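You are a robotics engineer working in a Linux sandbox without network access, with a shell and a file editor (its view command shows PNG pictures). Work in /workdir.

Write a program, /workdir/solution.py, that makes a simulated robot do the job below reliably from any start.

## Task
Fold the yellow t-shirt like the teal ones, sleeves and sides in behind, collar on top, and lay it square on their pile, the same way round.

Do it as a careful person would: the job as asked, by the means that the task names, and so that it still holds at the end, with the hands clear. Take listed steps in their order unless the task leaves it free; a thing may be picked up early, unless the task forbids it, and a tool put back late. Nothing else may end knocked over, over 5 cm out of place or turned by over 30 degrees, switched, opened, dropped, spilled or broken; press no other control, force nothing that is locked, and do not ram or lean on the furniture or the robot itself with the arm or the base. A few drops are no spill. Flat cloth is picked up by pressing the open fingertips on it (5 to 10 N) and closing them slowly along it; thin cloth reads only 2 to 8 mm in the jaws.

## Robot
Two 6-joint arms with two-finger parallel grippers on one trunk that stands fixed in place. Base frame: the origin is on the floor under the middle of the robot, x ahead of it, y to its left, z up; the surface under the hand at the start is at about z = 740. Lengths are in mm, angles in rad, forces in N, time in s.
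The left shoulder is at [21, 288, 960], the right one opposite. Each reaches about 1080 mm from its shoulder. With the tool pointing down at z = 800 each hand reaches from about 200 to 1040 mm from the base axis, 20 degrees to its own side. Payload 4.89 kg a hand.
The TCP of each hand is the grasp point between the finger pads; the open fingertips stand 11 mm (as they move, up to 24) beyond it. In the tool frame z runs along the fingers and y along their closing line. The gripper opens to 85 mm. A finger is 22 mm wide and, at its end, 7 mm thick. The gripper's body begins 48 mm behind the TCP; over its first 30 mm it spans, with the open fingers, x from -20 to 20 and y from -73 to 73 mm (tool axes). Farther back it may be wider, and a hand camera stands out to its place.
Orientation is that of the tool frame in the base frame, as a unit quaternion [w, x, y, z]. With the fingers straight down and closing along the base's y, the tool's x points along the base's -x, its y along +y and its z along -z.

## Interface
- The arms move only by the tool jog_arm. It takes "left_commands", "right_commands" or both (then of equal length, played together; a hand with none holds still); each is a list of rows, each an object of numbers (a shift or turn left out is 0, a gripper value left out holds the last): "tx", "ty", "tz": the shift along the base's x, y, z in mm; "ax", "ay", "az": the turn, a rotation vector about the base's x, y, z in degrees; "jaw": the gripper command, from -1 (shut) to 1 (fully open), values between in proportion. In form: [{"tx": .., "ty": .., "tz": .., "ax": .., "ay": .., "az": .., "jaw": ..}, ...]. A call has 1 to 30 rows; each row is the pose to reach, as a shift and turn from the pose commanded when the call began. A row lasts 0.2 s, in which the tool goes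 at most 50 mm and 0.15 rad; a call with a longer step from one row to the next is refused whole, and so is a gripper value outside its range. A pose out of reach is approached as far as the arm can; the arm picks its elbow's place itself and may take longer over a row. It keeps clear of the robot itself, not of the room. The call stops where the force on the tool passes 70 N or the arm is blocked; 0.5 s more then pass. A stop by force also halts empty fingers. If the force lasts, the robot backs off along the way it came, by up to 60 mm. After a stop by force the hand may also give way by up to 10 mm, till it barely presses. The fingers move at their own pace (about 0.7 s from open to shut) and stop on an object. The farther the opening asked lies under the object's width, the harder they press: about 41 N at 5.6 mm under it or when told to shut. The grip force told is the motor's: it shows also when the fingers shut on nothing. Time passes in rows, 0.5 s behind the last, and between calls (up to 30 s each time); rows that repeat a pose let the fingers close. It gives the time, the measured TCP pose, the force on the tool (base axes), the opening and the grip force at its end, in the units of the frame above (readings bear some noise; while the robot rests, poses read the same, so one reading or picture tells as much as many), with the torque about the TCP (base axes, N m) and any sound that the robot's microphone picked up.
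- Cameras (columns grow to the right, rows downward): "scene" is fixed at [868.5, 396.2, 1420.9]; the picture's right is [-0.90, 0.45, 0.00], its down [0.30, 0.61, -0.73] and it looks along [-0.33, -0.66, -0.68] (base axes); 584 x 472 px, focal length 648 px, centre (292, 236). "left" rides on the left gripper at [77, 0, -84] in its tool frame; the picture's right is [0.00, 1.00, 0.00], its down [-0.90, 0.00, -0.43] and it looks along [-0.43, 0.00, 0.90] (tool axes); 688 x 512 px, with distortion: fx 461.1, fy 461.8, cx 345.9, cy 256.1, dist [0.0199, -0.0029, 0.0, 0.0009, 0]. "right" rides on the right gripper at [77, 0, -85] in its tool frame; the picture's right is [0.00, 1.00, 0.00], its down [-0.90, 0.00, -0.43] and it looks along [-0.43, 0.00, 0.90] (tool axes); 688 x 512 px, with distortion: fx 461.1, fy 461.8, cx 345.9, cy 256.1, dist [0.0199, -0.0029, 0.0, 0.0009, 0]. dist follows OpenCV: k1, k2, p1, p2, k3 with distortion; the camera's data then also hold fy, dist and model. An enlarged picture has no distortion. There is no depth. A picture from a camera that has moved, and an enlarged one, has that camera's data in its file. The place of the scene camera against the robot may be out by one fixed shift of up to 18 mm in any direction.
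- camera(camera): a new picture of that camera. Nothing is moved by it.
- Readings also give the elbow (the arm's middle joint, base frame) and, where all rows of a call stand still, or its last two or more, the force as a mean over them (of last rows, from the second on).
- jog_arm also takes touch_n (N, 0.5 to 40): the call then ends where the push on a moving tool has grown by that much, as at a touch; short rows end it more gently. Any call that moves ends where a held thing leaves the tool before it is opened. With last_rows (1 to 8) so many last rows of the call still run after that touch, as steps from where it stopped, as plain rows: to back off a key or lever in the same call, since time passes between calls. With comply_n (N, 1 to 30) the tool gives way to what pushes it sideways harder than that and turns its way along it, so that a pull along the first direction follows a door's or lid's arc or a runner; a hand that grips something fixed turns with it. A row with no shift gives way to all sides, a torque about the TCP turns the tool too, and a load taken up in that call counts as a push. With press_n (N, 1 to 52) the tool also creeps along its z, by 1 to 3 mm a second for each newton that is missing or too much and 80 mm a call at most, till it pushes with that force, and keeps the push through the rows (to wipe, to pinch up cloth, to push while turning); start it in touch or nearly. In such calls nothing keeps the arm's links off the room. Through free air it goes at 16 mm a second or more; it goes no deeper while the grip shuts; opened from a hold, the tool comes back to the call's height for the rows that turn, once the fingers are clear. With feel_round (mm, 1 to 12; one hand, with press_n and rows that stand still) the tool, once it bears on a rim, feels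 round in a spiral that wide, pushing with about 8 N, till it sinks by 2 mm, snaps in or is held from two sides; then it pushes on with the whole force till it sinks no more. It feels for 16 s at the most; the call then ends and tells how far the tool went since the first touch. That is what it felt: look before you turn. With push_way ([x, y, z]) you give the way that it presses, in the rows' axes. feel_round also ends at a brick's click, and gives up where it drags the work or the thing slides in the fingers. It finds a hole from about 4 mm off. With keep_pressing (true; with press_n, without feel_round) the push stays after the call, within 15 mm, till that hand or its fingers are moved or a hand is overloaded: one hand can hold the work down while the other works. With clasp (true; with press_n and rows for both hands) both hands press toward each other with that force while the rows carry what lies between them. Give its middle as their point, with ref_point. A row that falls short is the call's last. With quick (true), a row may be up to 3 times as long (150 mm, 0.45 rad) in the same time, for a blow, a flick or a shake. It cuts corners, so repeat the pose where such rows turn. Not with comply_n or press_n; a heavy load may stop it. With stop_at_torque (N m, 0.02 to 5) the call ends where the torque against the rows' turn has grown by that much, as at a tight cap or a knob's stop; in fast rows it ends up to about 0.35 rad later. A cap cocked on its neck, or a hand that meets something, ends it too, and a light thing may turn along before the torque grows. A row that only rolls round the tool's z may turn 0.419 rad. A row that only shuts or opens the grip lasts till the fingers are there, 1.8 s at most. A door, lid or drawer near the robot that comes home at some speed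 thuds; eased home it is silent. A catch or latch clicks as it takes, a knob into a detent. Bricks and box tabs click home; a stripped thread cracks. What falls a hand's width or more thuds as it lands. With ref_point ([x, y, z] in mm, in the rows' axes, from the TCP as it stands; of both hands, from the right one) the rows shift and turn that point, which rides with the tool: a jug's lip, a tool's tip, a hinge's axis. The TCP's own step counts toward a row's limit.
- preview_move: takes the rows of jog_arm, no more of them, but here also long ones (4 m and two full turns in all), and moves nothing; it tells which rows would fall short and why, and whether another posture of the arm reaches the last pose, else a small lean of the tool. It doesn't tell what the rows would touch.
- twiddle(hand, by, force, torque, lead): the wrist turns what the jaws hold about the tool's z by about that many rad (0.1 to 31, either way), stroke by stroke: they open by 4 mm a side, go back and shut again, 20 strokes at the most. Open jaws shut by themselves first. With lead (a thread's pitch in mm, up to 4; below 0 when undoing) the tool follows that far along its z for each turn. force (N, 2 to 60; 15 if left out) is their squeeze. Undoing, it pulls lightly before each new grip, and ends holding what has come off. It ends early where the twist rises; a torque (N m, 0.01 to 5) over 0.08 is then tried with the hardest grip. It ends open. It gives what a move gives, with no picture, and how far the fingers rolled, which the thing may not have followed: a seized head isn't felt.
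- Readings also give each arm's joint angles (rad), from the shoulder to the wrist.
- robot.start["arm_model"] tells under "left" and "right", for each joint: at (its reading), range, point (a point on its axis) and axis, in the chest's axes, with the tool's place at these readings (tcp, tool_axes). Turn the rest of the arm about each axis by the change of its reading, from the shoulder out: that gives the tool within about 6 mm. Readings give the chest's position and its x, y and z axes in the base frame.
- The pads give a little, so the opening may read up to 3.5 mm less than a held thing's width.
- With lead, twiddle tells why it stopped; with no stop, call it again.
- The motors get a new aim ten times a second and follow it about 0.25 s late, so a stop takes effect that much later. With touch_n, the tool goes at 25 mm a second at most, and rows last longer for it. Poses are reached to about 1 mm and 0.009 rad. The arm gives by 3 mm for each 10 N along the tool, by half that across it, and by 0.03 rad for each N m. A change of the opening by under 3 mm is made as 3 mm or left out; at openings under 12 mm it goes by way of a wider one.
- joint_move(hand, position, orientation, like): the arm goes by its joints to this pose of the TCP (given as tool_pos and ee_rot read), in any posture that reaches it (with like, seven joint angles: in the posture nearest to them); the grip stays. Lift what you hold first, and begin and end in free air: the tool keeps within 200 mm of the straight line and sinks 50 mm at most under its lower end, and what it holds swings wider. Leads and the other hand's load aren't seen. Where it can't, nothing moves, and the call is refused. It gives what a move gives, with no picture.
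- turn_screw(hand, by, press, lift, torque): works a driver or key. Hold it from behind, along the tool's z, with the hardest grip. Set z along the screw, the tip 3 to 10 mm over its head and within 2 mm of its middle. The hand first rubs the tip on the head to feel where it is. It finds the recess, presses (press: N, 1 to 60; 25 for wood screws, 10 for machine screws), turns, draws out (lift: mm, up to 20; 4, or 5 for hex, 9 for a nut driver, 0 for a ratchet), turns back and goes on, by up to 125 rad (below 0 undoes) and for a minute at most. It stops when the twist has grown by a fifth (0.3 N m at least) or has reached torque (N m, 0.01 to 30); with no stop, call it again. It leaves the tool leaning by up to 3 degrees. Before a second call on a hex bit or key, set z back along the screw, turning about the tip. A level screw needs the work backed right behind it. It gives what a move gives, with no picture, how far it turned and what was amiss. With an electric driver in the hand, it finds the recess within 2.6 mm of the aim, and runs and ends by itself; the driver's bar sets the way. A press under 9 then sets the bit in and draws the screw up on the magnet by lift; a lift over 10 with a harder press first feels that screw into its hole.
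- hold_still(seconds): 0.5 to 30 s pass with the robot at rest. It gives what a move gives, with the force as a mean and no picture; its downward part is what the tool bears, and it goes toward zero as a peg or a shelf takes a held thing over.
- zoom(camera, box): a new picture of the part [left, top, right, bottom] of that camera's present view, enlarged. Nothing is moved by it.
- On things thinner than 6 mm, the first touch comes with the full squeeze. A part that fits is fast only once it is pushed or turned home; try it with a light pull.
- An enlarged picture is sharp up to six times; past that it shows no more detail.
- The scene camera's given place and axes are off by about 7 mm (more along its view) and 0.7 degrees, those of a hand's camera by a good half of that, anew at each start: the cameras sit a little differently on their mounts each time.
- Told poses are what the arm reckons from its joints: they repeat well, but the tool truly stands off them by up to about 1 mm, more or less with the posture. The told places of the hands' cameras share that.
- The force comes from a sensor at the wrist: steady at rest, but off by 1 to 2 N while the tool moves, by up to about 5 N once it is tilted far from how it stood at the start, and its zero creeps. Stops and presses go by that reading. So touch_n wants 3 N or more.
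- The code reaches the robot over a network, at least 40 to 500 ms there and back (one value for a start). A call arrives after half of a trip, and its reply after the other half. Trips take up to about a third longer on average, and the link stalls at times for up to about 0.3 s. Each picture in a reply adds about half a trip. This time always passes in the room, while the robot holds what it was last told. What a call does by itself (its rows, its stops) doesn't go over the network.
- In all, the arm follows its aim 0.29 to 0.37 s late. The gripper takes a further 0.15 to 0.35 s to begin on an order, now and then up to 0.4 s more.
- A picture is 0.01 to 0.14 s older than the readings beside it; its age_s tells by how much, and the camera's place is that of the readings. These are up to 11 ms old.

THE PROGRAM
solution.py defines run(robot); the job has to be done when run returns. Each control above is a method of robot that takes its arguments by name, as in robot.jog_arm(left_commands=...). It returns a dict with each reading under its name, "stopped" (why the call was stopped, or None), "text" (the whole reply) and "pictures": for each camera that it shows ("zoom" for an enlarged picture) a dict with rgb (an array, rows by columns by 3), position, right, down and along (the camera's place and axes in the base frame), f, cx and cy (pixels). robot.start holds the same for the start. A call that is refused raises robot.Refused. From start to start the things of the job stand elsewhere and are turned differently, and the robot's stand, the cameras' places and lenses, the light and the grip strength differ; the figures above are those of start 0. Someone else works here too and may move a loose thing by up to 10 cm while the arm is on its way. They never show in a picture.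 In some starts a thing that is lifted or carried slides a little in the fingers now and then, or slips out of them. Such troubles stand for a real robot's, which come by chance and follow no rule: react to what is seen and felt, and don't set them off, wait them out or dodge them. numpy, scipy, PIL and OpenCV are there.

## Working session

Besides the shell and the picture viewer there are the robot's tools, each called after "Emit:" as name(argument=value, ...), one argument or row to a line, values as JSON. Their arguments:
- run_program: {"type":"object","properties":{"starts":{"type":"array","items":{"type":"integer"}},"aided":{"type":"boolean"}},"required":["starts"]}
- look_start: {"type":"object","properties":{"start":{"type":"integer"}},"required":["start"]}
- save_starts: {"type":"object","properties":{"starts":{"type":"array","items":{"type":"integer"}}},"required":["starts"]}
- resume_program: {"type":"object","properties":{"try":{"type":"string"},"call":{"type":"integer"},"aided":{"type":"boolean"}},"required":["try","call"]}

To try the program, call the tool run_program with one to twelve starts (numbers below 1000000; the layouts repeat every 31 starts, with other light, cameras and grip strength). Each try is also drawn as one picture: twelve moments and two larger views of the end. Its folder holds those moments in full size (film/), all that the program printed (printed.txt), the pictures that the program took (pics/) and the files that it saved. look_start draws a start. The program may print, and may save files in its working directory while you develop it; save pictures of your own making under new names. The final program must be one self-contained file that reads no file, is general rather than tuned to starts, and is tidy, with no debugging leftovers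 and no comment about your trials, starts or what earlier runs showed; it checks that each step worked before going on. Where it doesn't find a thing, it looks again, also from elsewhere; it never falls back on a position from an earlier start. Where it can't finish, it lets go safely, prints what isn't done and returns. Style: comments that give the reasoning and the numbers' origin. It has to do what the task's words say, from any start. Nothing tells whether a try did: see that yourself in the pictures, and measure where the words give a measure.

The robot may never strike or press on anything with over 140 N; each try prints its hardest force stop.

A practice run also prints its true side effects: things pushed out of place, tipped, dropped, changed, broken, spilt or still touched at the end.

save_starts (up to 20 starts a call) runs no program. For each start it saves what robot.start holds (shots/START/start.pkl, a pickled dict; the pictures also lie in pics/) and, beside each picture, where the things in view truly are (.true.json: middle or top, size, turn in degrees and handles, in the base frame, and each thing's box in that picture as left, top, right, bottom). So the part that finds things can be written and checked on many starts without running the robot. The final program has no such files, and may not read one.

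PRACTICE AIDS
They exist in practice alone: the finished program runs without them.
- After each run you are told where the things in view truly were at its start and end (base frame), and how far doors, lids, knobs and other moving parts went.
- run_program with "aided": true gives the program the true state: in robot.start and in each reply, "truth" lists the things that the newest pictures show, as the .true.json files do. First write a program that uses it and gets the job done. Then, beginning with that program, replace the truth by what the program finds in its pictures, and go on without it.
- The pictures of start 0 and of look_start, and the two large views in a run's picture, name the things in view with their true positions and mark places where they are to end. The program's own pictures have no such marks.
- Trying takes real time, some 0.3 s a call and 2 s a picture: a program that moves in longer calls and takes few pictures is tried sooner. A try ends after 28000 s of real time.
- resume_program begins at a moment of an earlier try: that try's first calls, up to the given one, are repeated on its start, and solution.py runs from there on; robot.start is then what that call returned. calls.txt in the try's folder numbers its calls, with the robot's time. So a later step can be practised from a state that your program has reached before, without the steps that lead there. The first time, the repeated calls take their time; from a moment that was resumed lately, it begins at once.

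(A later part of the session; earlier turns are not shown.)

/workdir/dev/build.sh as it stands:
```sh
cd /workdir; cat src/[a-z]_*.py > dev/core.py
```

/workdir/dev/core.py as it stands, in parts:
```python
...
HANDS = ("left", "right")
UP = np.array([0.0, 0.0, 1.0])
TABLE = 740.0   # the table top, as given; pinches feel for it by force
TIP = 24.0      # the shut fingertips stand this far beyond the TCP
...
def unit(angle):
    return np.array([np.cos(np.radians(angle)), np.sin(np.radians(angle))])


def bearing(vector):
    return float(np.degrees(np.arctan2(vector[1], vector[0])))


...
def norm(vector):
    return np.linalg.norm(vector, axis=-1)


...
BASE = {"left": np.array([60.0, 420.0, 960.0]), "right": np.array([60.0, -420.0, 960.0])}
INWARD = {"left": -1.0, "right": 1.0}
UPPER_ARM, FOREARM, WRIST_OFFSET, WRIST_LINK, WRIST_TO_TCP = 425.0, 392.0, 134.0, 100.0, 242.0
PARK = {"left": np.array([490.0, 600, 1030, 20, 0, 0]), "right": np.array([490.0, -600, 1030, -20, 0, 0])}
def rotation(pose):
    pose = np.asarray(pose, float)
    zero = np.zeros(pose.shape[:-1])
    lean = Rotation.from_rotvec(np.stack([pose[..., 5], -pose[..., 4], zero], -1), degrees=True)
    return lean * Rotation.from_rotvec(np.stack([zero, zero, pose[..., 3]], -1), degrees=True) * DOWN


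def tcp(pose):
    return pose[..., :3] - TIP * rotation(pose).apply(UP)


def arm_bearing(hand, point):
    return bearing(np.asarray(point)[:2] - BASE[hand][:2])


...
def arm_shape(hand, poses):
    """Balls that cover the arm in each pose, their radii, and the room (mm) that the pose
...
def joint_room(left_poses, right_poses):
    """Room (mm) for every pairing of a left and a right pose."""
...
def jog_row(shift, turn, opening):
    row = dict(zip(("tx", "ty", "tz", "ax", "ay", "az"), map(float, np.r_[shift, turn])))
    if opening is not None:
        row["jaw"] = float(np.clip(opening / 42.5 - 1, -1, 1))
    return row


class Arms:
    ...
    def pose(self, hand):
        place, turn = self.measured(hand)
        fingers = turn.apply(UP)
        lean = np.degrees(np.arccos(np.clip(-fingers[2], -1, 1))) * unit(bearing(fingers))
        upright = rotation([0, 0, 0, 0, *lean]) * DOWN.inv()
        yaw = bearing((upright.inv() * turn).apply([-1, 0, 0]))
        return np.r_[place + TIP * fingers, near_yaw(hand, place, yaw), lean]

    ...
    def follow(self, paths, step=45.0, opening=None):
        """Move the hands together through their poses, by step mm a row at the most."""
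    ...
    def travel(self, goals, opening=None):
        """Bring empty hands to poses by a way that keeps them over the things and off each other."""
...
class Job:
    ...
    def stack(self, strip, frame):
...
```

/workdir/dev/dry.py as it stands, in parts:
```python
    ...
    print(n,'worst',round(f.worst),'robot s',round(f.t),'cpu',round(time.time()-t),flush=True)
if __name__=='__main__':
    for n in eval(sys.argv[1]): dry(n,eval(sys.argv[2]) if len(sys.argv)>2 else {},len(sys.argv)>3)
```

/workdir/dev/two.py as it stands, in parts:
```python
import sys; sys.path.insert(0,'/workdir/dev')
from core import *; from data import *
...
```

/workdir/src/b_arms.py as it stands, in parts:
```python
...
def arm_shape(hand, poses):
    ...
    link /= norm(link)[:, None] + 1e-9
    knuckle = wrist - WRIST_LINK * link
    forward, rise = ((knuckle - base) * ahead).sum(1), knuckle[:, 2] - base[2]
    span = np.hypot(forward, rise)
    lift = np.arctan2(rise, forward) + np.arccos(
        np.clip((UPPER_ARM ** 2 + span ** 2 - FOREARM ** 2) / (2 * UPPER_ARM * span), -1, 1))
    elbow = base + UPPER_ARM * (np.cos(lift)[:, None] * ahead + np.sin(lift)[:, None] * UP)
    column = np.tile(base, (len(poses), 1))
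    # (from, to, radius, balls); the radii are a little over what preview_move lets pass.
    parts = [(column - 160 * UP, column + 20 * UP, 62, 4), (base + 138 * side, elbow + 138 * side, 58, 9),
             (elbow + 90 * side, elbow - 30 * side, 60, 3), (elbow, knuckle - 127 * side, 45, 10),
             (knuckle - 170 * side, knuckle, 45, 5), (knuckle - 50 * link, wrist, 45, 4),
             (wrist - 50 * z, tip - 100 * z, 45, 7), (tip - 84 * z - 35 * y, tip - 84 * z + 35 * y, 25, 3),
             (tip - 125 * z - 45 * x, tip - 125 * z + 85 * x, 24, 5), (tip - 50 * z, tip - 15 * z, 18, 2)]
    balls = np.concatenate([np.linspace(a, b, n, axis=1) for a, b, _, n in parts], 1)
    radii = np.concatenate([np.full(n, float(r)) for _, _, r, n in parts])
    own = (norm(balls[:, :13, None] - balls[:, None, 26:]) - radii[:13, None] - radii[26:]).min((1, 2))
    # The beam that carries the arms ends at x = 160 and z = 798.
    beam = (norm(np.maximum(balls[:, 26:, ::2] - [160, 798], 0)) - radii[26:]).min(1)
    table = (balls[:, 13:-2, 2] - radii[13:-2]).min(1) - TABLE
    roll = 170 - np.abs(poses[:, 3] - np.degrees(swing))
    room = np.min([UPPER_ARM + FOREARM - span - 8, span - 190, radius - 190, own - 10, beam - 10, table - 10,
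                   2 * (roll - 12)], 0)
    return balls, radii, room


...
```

```bash
cd /workdir; cp dev/core.py solution.py; cat >> solution.py <<'X'


def run(robot):
    A = Arms(robot)
    A.reading = robot.hold_still(seconds=0.5)
    print({h: A.pose(h).round() for h in HANDS})
    def rows(h, poses):
        p0 = A.pose(h)
        return [jog_row(tcp(p) - tcp(p0), (rotation(p) * rotation(p0).inv()).as_rotvec(degrees=True), None) for p in poses]
    def path(x):
        return [np.array([x, -50 - (295 - b), 740 + np.interp(b, [0, 25, 147, 295], [8, 22, 137, 260]), 0, 0, 0.]) for b in range(295, 0, -25)]
    for l, r in ((282, 758), (282, 720), (240, 720), (320, 758), (369, 791), (400, 850), (300, 700)):
        out = robot.preview_move(left_commands=rows("left", path(l)), right_commands=rows("right", path(r)))
        print(l, r, out["text"][:900].replace("\n", " | "))
    out = robot.preview_move(left_commands=rows("left", path(282)))
    print("left only", out["text"][:900].replace("\n", " | "))
    try:
        A.follow({"left": path(282), "right": path(758)}, step=15)
    except Setback as e:
        print(e)
    print(A.reading["text"])
X
```

```text
(no output)
```

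Emit:
resume_program(
  try="013_start9",
  call=24,
)

```text
start 9: the program ran to its end; ended at 61 s after 10 calls; force stops 0; side effects: gift tee is still touched; picture: runs/014_start9/film.png
truly, at the start (base frame, mm): yellow t-shirt middle [761.0, -54.0, 772.0], its own corners (two of the hem, then the upper outer ends) [[840.0, -67.0, 741.0], [767.0, -59.0, 741.0], [733.0, 52.0, 741.0], [799.0, -141.0, 741.0]], the middle of its top edge [684.0, -15.0, 745.0], 21% lying open; folded teal t-shirt middle [482.0, 176.0, 771.0], turned -63.0 degrees; folded teal t-shirt middle [487.0, 175.0, 750.0], turned -64.0 degrees
truly, at the end (base frame, mm): yellow t-shirt middle [516.0, -66.0, 894.0], its own corners (two of the hem, then the upper outer ends) [[656.0, -8.0, 742.0], [350.0, -33.0, 747.0], [282.0, -66.0, 993.0], [763.0, -75.0, 971.0]], the middle of its top edge [516.0, -84.0, 887.0], 22% lying open; folded teal t-shirt middle [482.0, 176.0, 771.0], turned -63.0 degrees; folded teal t-shirt middle [487.0, 175.0, 750.0], turned -64.0 degrees
 by 8.0 mm and 0.0 rad; another posture of the arm reaches the last pose)
240 720 left hand would fall short: row 3, 4, 5, 6, 7, 8, 9, 10, 11, 12 (row 3: the arm would meet the other arm; short by 28.0 mm and 0.0 rad; no clear posture reaches the last pose from here; it does with the tool turned by [-0.262, 0.0, 0.0] rad about the base axes) | right hand would fall short: row 12 (row 12: the arm would meet the other arm; short by 33.0 mm and 0.0 rad; another posture of the arm reaches the last pose)
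320 758 left hand would fall short: row 3, 4, 5, 6, 7, 8, 9, 10, 11, 12 (row 3: the arm would meet the other arm; short by 16.0 mm and 0.0 rad; another posture of the arm reaches the last pose)
369 791 left hand would fall short: row 4, 5, 6, 7, 8, 9, 10, 11, 12 (row 4: the arm would meet the other arm; short by 30.0 mm and 0.0 rad; another posture of the arm reaches the last pose)
400 850 left hand would fall short: row 2, 3, 4, 5, 6, 7, 8, 9, 10, 11, 12 (row 2: the arm would meet the other arm; short by 19.0 mm and 0.0 rad; another posture of the arm reaches the last pose) | right hand would fall short: row 1, 2 (row 1: the arm would meet the other arm; short by 39.0 mm and 0.0 rad; another posture of the arm reaches the last pose)
300 700 every row is in reach
left only left hand would fall short: row 1, 2, 3, 4, 5, 6, 7, 8, 9, 10, 11, 12 (row 1: the arm would meet the other arm; short by 23.0 mm and 0.0 rad; another posture of the arm reaches the last pose)
a hand fell short of its path
clock: 60.7
left_tool_pos: [281.8, -65.1, 1011.2]
left_ee_rot: [-0.001, -0.001, 1.0, -0.001]
left_ft_force: [0.6, 0.2, -0.1]
left_wrist_torque: [-0.01, -0.03, -0.04]
left_width: 3.2
left_grasp_force: 29.7
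left_joint angles: [0.887, 0.108, 0.0, 1.798, 1.906, 1.569, 0.888]
left_elbow: [83.9, 380.0, 1382.0]
left hand out of reach, approached as far as the arm can: row 9 (row 9: the arm would meet the other arm; short by 13.0 mm and 0.0 rad)
right_tool_pos: [758.3, -74.8, 1003.3]
right_ee_rot: [-0.001, 0.002, 1.0, -0.003]
right_ft_force: [-0.7, -0.1, -0.3]
right_wrist_torque: [0.03, 0.01, 0.0]
right_width: 3.2
right_grasp_force: 3.1
right_joint angles: [0.288, 0.712, 0.0, 0.951, 1.66, 1.576, 0.291]
right_elbow: [324.0, -334.9, 1282.0]
left joints allow a turn about the tool's z of: [3.84, -2.094]
right joints allow a turn about the tool's z of: [2.618, -3.316]
chest position: [-0.0, 0.0, 960.1]
chest axes: [[1.0, -0.0001, -0.0001], [0.0001, 1.0, -0.0001], [0.0001, 0.0001, 1.0]]
```

```bash
cd /workdir; cp dev/core.py solution.py; cat >> solution.py <<'X'


def run(robot):
    import os, pickle
    n = int(os.getcwd().split('start')[-1].split('_')[0])
    rng = np.random.default_rng(n)
    A = Arms(robot)
    A.travel(PARK, opening=0)
    now = {h: A.pose(h) for h in HANDS}
    def rows(h, poses):
        p0 = now[h]
        return [jog_row(tcp(p) - tcp(p0), (rotation(p) * rotation(p0).inv()).as_rotvec(degrees=True), None) for p in poses]
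    def rnd(h, pt, z):
        return np.r_[pt, z, arm_bearing(h, pt) + rng.uniform(-120, 120), rng.choice([0, 0, 15, 30, 45]) * unit(rng.uniform(0, 360))]
    data = []
    while len(data) < 250:
        h = HANDS[rng.integers(2)]; o = HANDS[h == "left"]
        z = rng.choice([750, 760, 800, 900, 1000, 1100, 1200])
        po = rnd(o, np.array([rng.uniform(300, 900), rng.uniform(-400, 400)]), z)
        pt = po[:2] + rng.uniform(60, 520) * unit(rng.uniform(0, 360))
        if pt[0] < 230: continue
        end = rnd(h, pt, z)
        back = unit(bearing(PARK[h][:2] - pt) + rng.uniform(-30, 30))
        path = np.array([np.r_[end[:2] + d * back, end[2:]] for d in np.arange(24, -1, -1) * 12 - 60])
        if arm_shape(h, path)[2].min() < 0 or arm_shape(o, po[None])[2].min() < 0: continue
        room = (joint_room(path, po[None]) if h == "left" else joint_room(po[None], path)).ravel()
        if room[0] < 30 and room[0] < arm_shape(h, path[:1])[2][0] - 1 or room.min() > 15: continue
        mid = {k: (now[k] + p) / 2 for k, p in ((h, path[0]), (o, po))}
        out = robot.preview_move(**{h + "_commands": rows(h, [now[h], now[h], mid[h]] + list(path)), o + "_commands": rows(o, [mid[o]] + [po] * 27)})
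        data.append((h, po, path, out["text"]))
    pickle.dump(data, open("cal.pkl", "wb"))
    for d in data[:5]: print(d[3][:300])
X
```

```text
(no output)
```

Emit:
run_program(
  starts=[0,1,2,3],
  aided=true,
)

```text
start 0: the program ran to its end; ended at 48 s after 251 calls; force stops 0; side effects: none; picture: runs/015_start0/film.png
truly, at the start (base frame, mm): yellow t-shirt middle [828.0, -100.0, 772.0], its own corners (two of the hem, then the upper outer ends) [[907.0, -106.0, 741.0], [834.0, -104.0, 741.0], [792.0, 5.0, 741.0], [871.0, -184.0, 741.0]], the middle of its top edge [748.0, -66.0, 745.0], 21% lying open; folded teal t-shirt middle [634.0, 206.0, 771.0], turned -97.0 degrees; folded teal t-shirt middle [640.0, 200.0, 750.0], turned -99.0 degrees
truly, at the end (base frame, mm): yellow t-shirt middle [828.0, -100.0, 772.0], its own corners (two of the hem, then the upper outer ends) [[907.0, -106.0, 741.0], [834.0, -104.0, 741.0], [792.0, 5.0, 741.0], [871.0, -184.0, 741.0]], the middle of its top edge [748.0, -66.0, 745.0], 21% lying open
right hand would fall short: row 20, 21, 22, 23, 24, 25, 26, 27, 28 (row 20: the arm would meet the other arm; short by 11.0 mm and 0.0 rad; another posture of the arm reaches the last pose)
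left hand would fall short: row 22, 23, 24, 25, 26, 27, 28 (row 22: the arm would meet the other arm; short by 14.0 mm and 0.0 rad; no clear posture reaches the last pose from here; it does with the tool turned by [-0.14, -0.14, -0.175] rad about the base axes)
every row is in reach
left hand would fall short: row 2, 3, 4, 5, 6, 7, 8, 9, 10, 11, 12, 13, 14, 15, 16, 17, 18, 19, 20, 21, 22, 23, 24, 25, 26, 27, 28 (row 2: joint 6 at its end (1 is at the shoulder); short by 85.0 mm and 1.134 rad; another posture of the arm reaches the last pose)
every row is in reach

start 1: the program ran to its end; ended at 104 s after 251 calls; force stops 0; side effects: none; picture: runs/015_start1/film.png
truly, at the start (base frame, mm): yellow t-shirt middle [687.0, -143.0, 772.0], its own corners (two of the hem, then the upper outer ends) [[765.0, -130.0, 741.0], [694.0, -146.0, 741.0], [627.0, -51.0, 741.0], [750.0, -213.0, 741.0]], the middle of its top edge [601.0, -130.0, 745.0], 20% lying open; folded teal t-shirt middle [458.0, 144.0, 771.0], turned -74.0 degrees; folded teal t-shirt middle [465.0, 150.0, 750.0], turned -75.0 degrees
truly, at the end (base frame, mm): yellow t-shirt middle [687.0, -143.0, 772.0], its own corners (two of the hem, then the upper outer ends) [[765.0, -130.0, 741.0], [694.0, -146.0, 741.0], [627.0, -51.0, 741.0], [750.0, -213.0, 741.0]], the middle of its top edge [601.0, -130.0, 745.0], 20% lying open
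every row is in reach
left hand would fall short: row 28 (row 28: the arm would meet the other arm; short by 3.0 mm and 0.0 rad; another posture of the arm reaches the last pose)
every row is in reach
every row is in reach
right hand would fall short: row 25, 26, 27, 28 (row 25: the arm would meet the other arm; short by 4.0 mm and 0.0 rad; another posture of the arm reaches the last pose)

start 2: the program ran to its end; ended at 88 s after 251 calls; force stops 0; side effects: none; picture: runs/015_start2/film.png
truly, at the start (base frame, mm): yellow t-shirt middle [746.0, -135.0, 772.0], its own corners (two of the hem, then the upper outer ends) [[824.0, -122.0, 741.0], [753.0, -138.0, 741.0], [687.0, -41.0, 741.0], [808.0, -206.0, 741.0]], the middle of its top edge [660.0, -120.0, 745.0], 20% lying open; folded teal t-shirt middle [383.0, 160.0, 771.0], turned -89.0 degrees; folded teal t-shirt middle [390.0, 161.0, 750.0], turned -90.0 degrees
truly, at the end (base frame, mm): yellow t-shirt middle [746.0, -135.0, 772.0], its own corners (two of the hem, then the upper outer ends) [[824.0, -122.0, 741.0], [753.0, -138.0, 741.0], [687.0, -41.0, 741.0], [808.0, -206.0, 741.0]], the middle of its top edge [660.0, -120.0, 745.0], 20% lying open
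every row is in reach
every row is in reach
every row is in reach
every row is in reach
right hand would fall short: row 16, 17, 18, 19, 20, 21, 22, 23, 24, 25, 26, 27, 28 (row 16: the arm would meet the other arm; short by 12.0 mm and 0.0 rad; another posture of the arm reaches the last pose)

start 3: the program ran to its end; ended at 115 s after 251 calls; force stops 0; side effects: none; picture: runs/015_start3/film.png
truly, at the start (base frame, mm): yellow t-shirt middle [767.0, -94.0, 772.0], its own corners (two of the hem, then the upper outer ends) [[846.0, -89.0, 741.0], [774.0, -98.0, 741.0], [717.0, 4.0, 741.0], [823.0, -170.0, 741.0]], the middle of its top edge [683.0, -72.0, 745.0], 20% lying open; folded teal t-shirt middle [532.0, 175.0, 771.0], turned -88.0 degrees; folded teal t-shirt middle [541.0, 178.0, 750.0], turned -89.0 degrees
truly, at the end (base frame, mm): yellow t-shirt middle [767.0, -94.0, 772.0], its own corners (two of the hem, then the upper outer ends) [[846.0, -89.0, 741.0], [774.0, -98.0, 741.0], [717.0, 4.0, 741.0], [823.0, -170.0, 741.0]], the middle of its top edge [683.0, -72.0, 745.0], 20% lying open
right hand would fall short: row 26, 27, 28 (row 26: the arm would meet the other arm; short by 12.0 mm and 0.0 rad; another posture of the arm reaches the last pose)
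left hand would fall short: row 24, 25, 26, 27, 28 (row 24: the arm would meet the other arm; short by 14.0 mm and 0.0 rad; another posture of the arm reaches the last pose)
left hand would fall short: row 24, 25, 26, 27, 28 (row 24: the arm would meet the other arm; short by 10.0 mm and 0.0 rad; another posture of the arm reaches the last pose)
every row is in reach
right hand would fall short: row 19, 20, 21, 22, 23, 24, 25, 26, 27, 28 (row 19: the arm would meet the other arm; short by 12.0 mm and 0.0 rad; another posture of the arm reaches the last pose)
```

```bash
cd /workdir; ls runs/015_start0; cat > dev/cal.py <<'X'
import sys,re,pickle,glob; sys.path.insert(0,'/workdir/dev')
from core import *
S=[]  # (left, right, kind) kind 0: contact pose, 1: free pose
for f in sorted(glob.glob('/workdir/runs/015_start*/cal.pkl')):
    for h,po,path,t in pickle.load(open(f,'rb')):
        pair=lambda p:(p,po) if h=='left' else (po,p)
        if 'every row' in t: S.append((*pair(path[-1]),1)); [S.append((*pair(p),2)) for p in path[-12:-1:3]]; continue
        parts=[x for x in t.split('\n') if 'fall short' in x]
        if len(parts)!=1 or not parts[0].startswith(h): continue
        m=re.search(r'\(row (\d+): ([^;]*); short by ([\d.]+) mm',parts[0])
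        r=int(m[1])-4
        if r<1 or 'other arm' not in m[2]: continue
        d=path[1]-path[0]
        S.append((*pair(path[r]-d*min(float(m[3])-3,12)/12),0))
L=np.array([s[0] for s in S]);R=np.array([s[1] for s in S]);K=np.array([s[2] for s in S])
if __name__=='__main__':
    (a,rad,_),(b,_,_)=arm_shape('left',L),arm_shape('right',R)
    G=norm(a[:,:,None]-b[:,None])-rad[:,None]-rad
    g=G.min((1,2)); print(np.bincount(K))
    print('contact',np.percentile(g[K==0],[0,5,25,50,75,95,99,100]).round())
    print('free',np.percentile(g[K>0],[0,1,5,25]).round())
    names=np.repeat(['col','upper','elbow','fore','w1','w2','tool','body','cam','tips'],[4,9,3,10,5,4,7,3,5,2])
    import collections; C=collections.defaultdict(list)
    for k in np.where(K==0)[0]:
        i,j=np.unravel_index(G[k].argmin(),G[k].shape); C[tuple(sorted((names[i],names[j])))].append(round(g[k]))
    for k,v in sorted(C.items(),key=lambda x:-len(x[1])): print(*k,len(v),np.percentile(v,[0,10,50,90,100]).round())
X
python dev/cal.py
```

```text
cal.pkl
calls.txt
film
film.png
log.txt
pics
printed.txt
solution.py
[ 547  391 1564]
contact [-77. -56. -30. -19. -12.  12.  35.  46.]
free [-73. -50. -29.   3.]
cam tool 104 [-64. -54. -34. -15.  -1.]
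tool w2 85 [-43. -25. -15. -10.   1.]
tool tool 73 [-77. -67. -19. -13.  -9.]
tool upper 47 [-43. -24.   8.  34.  41.]
body tool 41 [-64. -55. -32. -17. -12.]
cam cam 34 [-47. -39. -26. -19. -12.]
w2 w2 34 [-27. -23. -15. -12.  -9.]
tool w1 26 [-25. -20. -12.  -9.  -7.]
body body 26 [-41. -37. -28. -17. -13.]
w1 w2 20 [-30. -13. -10.   6.  11.]
body cam 9 [-32. -28. -22. -15. -13.]
fore tool 8 [-21. -19. -10.  -4.   5.]
fore w2 7 [-10. -10.   5.   7.   7.]
cam w2 6 [-19. -18. -12.  -9.  -8.]
elbow tool 5 [-7. -6. -1.  2.  3.]
cam w1 4 [-17. -17. -13.   2.   7.]
w1 w1 4 [2. 3. 6. 8. 9.]
upper w2 4 [-22. -18.   2.  19.  22.]
body upper 3 [-9. -0. 35. 44. 46.]
cam upper 3 [13. 14. 16. 20. 21.]
upper w1 2 [-16. -12.   3.  18.  22.]
body w2 2 [-17. -17. -16. -16. -16.]
```

```bash
cd /workdir; cat > /tmp/t.py <<'X'
import sys; sys.path.insert(0,'/workdir/dev')
from cal import *
(a,rad,_),(b,_,_)=arm_shape('left',L),arm_shape('right',R)
G=norm(a[:,:,None]-b[:,None])-rad[:,None]-rad
g=G.min((1,2))
names=np.repeat(['col','upper','elbow','fore','w1','w2','tool','body','cam','tips'],[4,9,3,10,5,4,7,3,5,2])
rows=[]
for k in np.where(K==0)[0]:
    i,j=np.unravel_index(G[k].argmin(),G[k].shape)
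    A,B=a[k],b[k]
    if j<i: i,j,A,B=j,i,B,A
    if names[i] in('upper','elbow','col'):
        ax=A[12]-A[4]; ax/=norm(ax); sd=A[13]-A[15]; sd/=norm(sd); n=np.cross(ax,sd); n*=np.sign(n[2]); d=B[j]-A[i]; d/=norm(d)
        rows.append((i,names[j],j,round(g[k]),np.round([d@ax,d@sd,d@n],1).tolist()))
for r in sorted(rows): print(*r)
X
python /tmp/t.py
```

```text
5 tool 36 18 [0.1, 1.0, -0.2]
7 tool 35 -30 [0.2, 0.5, -0.8]
7 tool 35 -22 [-0.0, 0.6, 0.8]
7 tool 35 -22 [0.2, 0.8, -0.6]
7 tool 35 -19 [-0.0, 0.9, 0.5]
7 tool 35 -12 [0.0, 1.0, 0.2]
7 w2 34 -10 [-0.2, 0.9, 0.2]
8 cam 49 16 [-0.1, 0.6, -0.8]
8 tool 35 -41 [0.3, -0.4, -0.9]
8 tool 35 -29 [0.1, 0.5, -0.9]
8 w1 30 -16 [0.1, 0.2, -1.0]
8 w2 31 -22 [-0.1, 0.4, -0.9]
9 body 42 -9 [-0.3, 1.0, 0.1]
9 tool 35 -43 [-0.0, 0.4, -0.9]
9 tool 35 -24 [-0.0, 1.0, 0.0]
9 tool 35 -24 [0.3, 0.9, 0.2]
9 tool 35 -14 [-0.1, 1.0, -0.0]
9 tool 37 -19 [-0.1, 1.0, 0.1]
10 body 44 35 [0.2, 0.7, -0.7]
10 cam 49 13 [0.1, 0.9, -0.3]
10 cam 49 21 [-0.2, 0.9, -0.4]
10 tool 35 -12 [-0.2, 0.9, -0.4]
10 tool 37 0 [-0.2, 1.0, -0.1]
11 tool 35 10 [-0.1, 0.7, -0.7]
11 tool 35 10 [-0.1, 0.8, -0.6]
11 tool 35 19 [0.0, 0.6, -0.8]
11 tool 35 29 [-0.2, 1.0, -0.1]
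11 tool 35 29 [0.0, 0.9, -0.5]
11 tool 35 35 [-0.0, 1.0, -0.1]
11 tool 39 38 [-0.0, 0.9, -0.5]
12 body 44 46 [-0.1, 0.7, -0.7]
12 tool 35 0 [0.5, 0.2, -0.9]
12 tool 35 1 [0.1, 0.1, -1.0]
12 tool 35 1 [0.6, -0.2, -0.8]
12 tool 35 4 [0.7, 0.5, -0.5]
12 tool 35 4 [0.9, 0.2, -0.4]
12 tool 35 6 [-0.1, -0.1, -1.0]
12 tool 35 6 [-0.1, 0.5, -0.8]
12 tool 35 8 [0.4, 0.6, -0.7]
12 tool 35 14 [0.3, -0.0, -1.0]
12 tool 35 17 [-0.2, 0.6, -0.8]
12 tool 35 20 [-0.2, 0.5, -0.9]
12 tool 35 20 [0.4, 0.9, -0.2]
12 tool 35 22 [-0.1, 0.4, -0.9]
12 tool 35 25 [0.2, 0.8, -0.5]
12 tool 35 27 [-0.1, 0.2, -1.0]
12 tool 35 34 [0.0, 0.9, -0.4]
12 tool 35 37 [-0.1, 1.0, -0.2]
12 tool 35 40 [-0.2, 1.0, -0.2]
12 tool 35 41 [-0.2, 1.0, -0.2]
12 tool 36 7 [0.8, 0.7, -0.0]
12 tool 36 22 [0.3, 0.5, -0.9]
12 tool 37 11 [0.5, 0.4, -0.7]
12 tool 37 20 [0.2, 0.6, -0.8]
12 tool 39 7 [0.6, 0.5, -0.7]
12 tool 39 12 [0.4, -0.0, -0.9]
12 w1 30 22 [0.4, 0.7, -0.6]
12 w2 34 13 [0.6, 0.6, -0.6]
12 w2 34 22 [0.4, 0.6, -0.7]
13 tool 35 -7 [-0.4, -0.0, -0.9]
13 tool 35 -4 [0.4, -0.0, -0.9]
13 tool 35 1 [-0.1, 0.1, -1.0]
13 tool 35 3 [0.3, 0.1, -1.0]
15 tool 35 -1 [-0.7, 0.2, -0.7]
```

```bash
cd /workdir; cat > dev/fit.py <<'X'
import sys; sys.path.insert(0,'/workdir/dev')
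from cal import *
from scipy.optimize import least_squares
def frames(hand,poses):
    x, y, z = rotation(poses).as_matrix().transpose(2, 0, 1)
    base, tip = BASE[hand], poses[:, :3]
    wrist = tip - (TIP + WRIST_TO_TCP) * z
    out = wrist - base
    radius = np.maximum(norm(out[:, :2]), WRIST_OFFSET + 1)
    swing = np.arctan2(out[:, 1], out[:, 0]) - INWARD[hand] * np.arcsin(WRIST_OFFSET / radius)
    ahead = np.stack([np.cos(swing), np.sin(swing), 0 * swing], 1)
    across = np.cross(UP, ahead); side = INWARD[hand] * across
    link = np.cross(z, across); link /= norm(link)[:, None] + 1e-9
    knuckle = wrist - WRIST_LINK * link
    forward, rise = ((knuckle - base) * ahead).sum(1), knuckle[:, 2] - base[2]
    span = np.hypot(forward, rise)
    lift = np.arctan2(rise, forward) + np.arccos(np.clip((UPPER_ARM ** 2 + span ** 2 - FOREARM ** 2) / (2 * UPPER_ARM * span), -1, 1))
    elbow = base + UPPER_ARM * (np.cos(lift)[:, None] * ahead + np.sin(lift)[:, None] * UP)
    return x,y,z,base,tip,wrist,side,link,knuckle,elbow
keep=K<2; L,R,K=L[keep],R[keep],K[keep]
F=[frames('left',L),frames('right',R)]
P0=dict(uo=138,ur=50,e1=150,e0=-30,er=62,fr=40,k0=170,k1=0,kr=42,l0=50,l1=0,lr=42,t0=50,t1=140,tr=38,g1=50,gr=25,by=30,bz=84,br=18,cz=115,c0=-20,c1=75,cr=18,tipr=12)
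def shape(f,p):
    x,y,z,base,tip,wrist,side,link,knuckle,elbow=f
    parts=[(base+p['uo']*side,elbow+p['uo']*side,p['ur'],12),(elbow+p['e1']*side,elbow+p['e0']*side,p['er'],6),(elbow,knuckle-127*side,p['fr'],12),
      (knuckle-p['k0']*side,knuckle+p['k1']*side,p['kr'],6),(knuckle-p['l0']*link,wrist+p['l1']*link,p['lr'],5),(wrist-p['t0']*z,tip-p['t1']*z,p['tr'],8),
      (tip-p['t1']*z,tip-p['g1']*z,p['gr'],5),(tip-p['bz']*z-p['by']*y,tip-p['bz']*z+p['by']*y,p['br'],4),(tip-p['cz']*z+p['c0']*x,tip-p['cz']*z+p['c1']*x,p['cr'],6),(tip-50*z,tip-12*z,p['tipr'],3)]
    return np.concatenate([np.linspace(a,b,n,axis=1) for a,b,_,n in parts],1).astype(np.float32),np.concatenate([np.full(n,r) for *_,r,n in parts]).astype(np.float32)
def gaps(v):
    p=dict(zip(P0,v)); (a,r),(b,_)=shape(F[0],p),shape(F[1],p); c=a.mean(1,keepdims=True); a=a-c;b=b-c
    d=np.sqrt(np.maximum((a*a).sum(2)[:,:,None]+(b*b).sum(2)[:,None]-2*a@b.transpose(0,2,1),0))
    return (d-r[:,None]-r).min((1,2)).astype(float)
v0=np.array(list(P0.values()),float)
def res(v):
    g=gaps(v); return np.r_[g[K==0],np.minimum(g[K==1],0),0.3*(v-v0)]
def jac(v):
    r=res(v); return np.stack([(res(v+0.7*e)-r)/0.7 for e in np.eye(len(v))],1)
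s=least_squares(res,v0,jac,loss='soft_l1',f_scale=4,max_nfev=25); print(dict(zip(P0,s.x.round().tolist()))); g=gaps(s.x)
print('contact',np.percentile(g[K==0],[0,1,5,25,50,75,95,99,100]).round()); print('free',np.percentile(g[K>0],[0,1,5,25]).round())
T=np.array([[369,-102,940,0,0,0,791,-118,927,0,0,0],[282,-92,964,0,-3,-3,758,-109,952,0,0,0],[282,-65,1011,0,0,0,758,-75,1003,0,0,0],[314,-107,984,-10,-2,0,794,-201,976,-100,0,0],[300,-113,995,-10,0,0,771,-221,975,-100,0,0.]])
F=[frames('left',T[:,:6]),frames('right',T[:,6:])]; print(gaps(s.x))
X
time python dev/fit.py
```

```text
{'uo': 147.0, 'ur': 42.0, 'e1': 177.0, 'e0': -29.0, 'er': 74.0, 'fr': 42.0, 'k0': 132.0, 'k1': -27.0, 'kr': 62.0, 'l0': 30.0, 'l1': 1.0, 'lr': 39.0, 't0': 35.0, 't1': 201.0, 'tr': 38.0, 'g1': 48.0, 'gr': 5.0, 'by': 55.0, 'bz': 55.0, 'br': 5.0, 'cz': 106.0, 'c0': -14.0, 'c1': 100.0, 'cr': 3.0, 'tipr': 5.0}
contact [-24. -13.  -6.  -2.  -0.   2.  11.  24.  35.]
free [-13.  -4.   1.  12.]
[-8.24193573  0.48197174 -5.6423111  -3.18694305 -1.16985321]
real	0m12.987s
user	0m12.808s
sys	0m1.009s
```

```bash
cd /workdir; python - <<'X'
s=open('src/b_arms.py').read()
old=s[s.index("    # (from, to, radius, balls)"):s.index("    roll = 170")]
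new='''    # (from, to, radius, balls); the radii are a little over what preview_move lets pass.
    parts = [(column - 160 * UP, column + 20 * UP, 62, 4), (base + 144 * side, elbow + 144 * side, 52, 9),
             (elbow + 177 * side, elbow - 25 * side, 80, 4), (elbow, knuckle - 127 * side, 46, 9),
             (knuckle - 132 * side, knuckle - 27 * side, 64, 4), (knuckle - 30 * link, wrist, 43, 5),
             (wrist - 40 * z, tip - 100 * z, 42, 7), (tip - 84 * z - 35 * y, tip - 84 * z + 35 * y, 25, 3),
             (tip - 120 * z - 30 * x, tip - 120 * z + 85 * x, 22, 5), (tip - 50 * z, tip - 15 * z, 18, 2)]
    balls = np.concatenate([np.linspace(a, b, n, axis=1) for a, b, _, n in parts], 1)
    radii = np.concatenate([np.full(n, float(r)) for _, _, r, n in parts])
    own = (norm(balls[:, :13, None] - balls[:, None, 30:]) - radii[:13, None] - radii[30:]).min((1, 2))
    # The beam that carries the arms ends at x = 160 and z = 798.
    beam = (norm(np.maximum(balls[:, 30:, ::2] - [160, 798], 0)) - radii[30:]).min(1)
    table = (balls[:, 13:-2, 2] - radii[13:-2]).min(1) - TABLE
'''
s=s.replace(old,new).replace("own - 10, beam - 10","own - 16, beam - 13")
open('src/b_arms.py','w').write(s)
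X
sh dev/build.sh; sed -i "s/\[4,9,3,10,5,4,7,3,5,2\]/[4,9,4,9,4,5,7,3,5,2]/" dev/cal.py; python dev/cal.py
```

```text
[ 547  391 1564]
contact [-71. -50. -23. -11.  -8.  -3.   3.  21.]
free [-68. -46. -25.  11.]
tool w2 104 [-27. -12.  -9.  -5.   3.]
w2 w2 73 [-11. -10.  -8.  -6.  -4.]
body tool 64 [-61. -49. -20. -10.  -7.]
cam tool 61 [-62. -51. -35. -10.  -7.]
tool tool 57 [-71. -62. -12.  -6.   2.]
body body 40 [-41. -36. -23. -12. -10.]
elbow tool 33 [-30. -23.  -8.  -1.  10.]
cam cam 27 [-42. -39. -21.  -9.  -6.]
w1 w2 19 [-12. -11.  -5.  -2.  -1.]
tool upper 14 [-26. -20. -15.  -6.   3.]
elbow w2 10 [-34. -25. -22. -14.  -7.]
body cam 10 [-26. -25. -14.  -4.  -2.]
fore tool 9 [-14. -12.  -8.  -6.  -3.]
cam w2 5 [-11. -10.  -5.   5.   7.]
upper w2 4 [-11. -10.  -8.  13.  21.]
fore w2 4 [-6. -6. -6. -5. -5.]
cam w1 3 [-14. -14. -13.  -2.   1.]
body w2 3 [-6. -6. -5.  1.  3.]
elbow w1 2 [-14. -13.  -9.  -5.  -4.]
body elbow 1 [-1. -1. -1. -1. -1.]
body upper 1 [-8. -8. -8. -8. -8.]
tool w1 1 [1. 1. 1. 1. 1.]
elbow fore 1 [-17. -17. -17. -17. -17.]
cam tips 1 [-32. -32. -32. -32. -32.]
```

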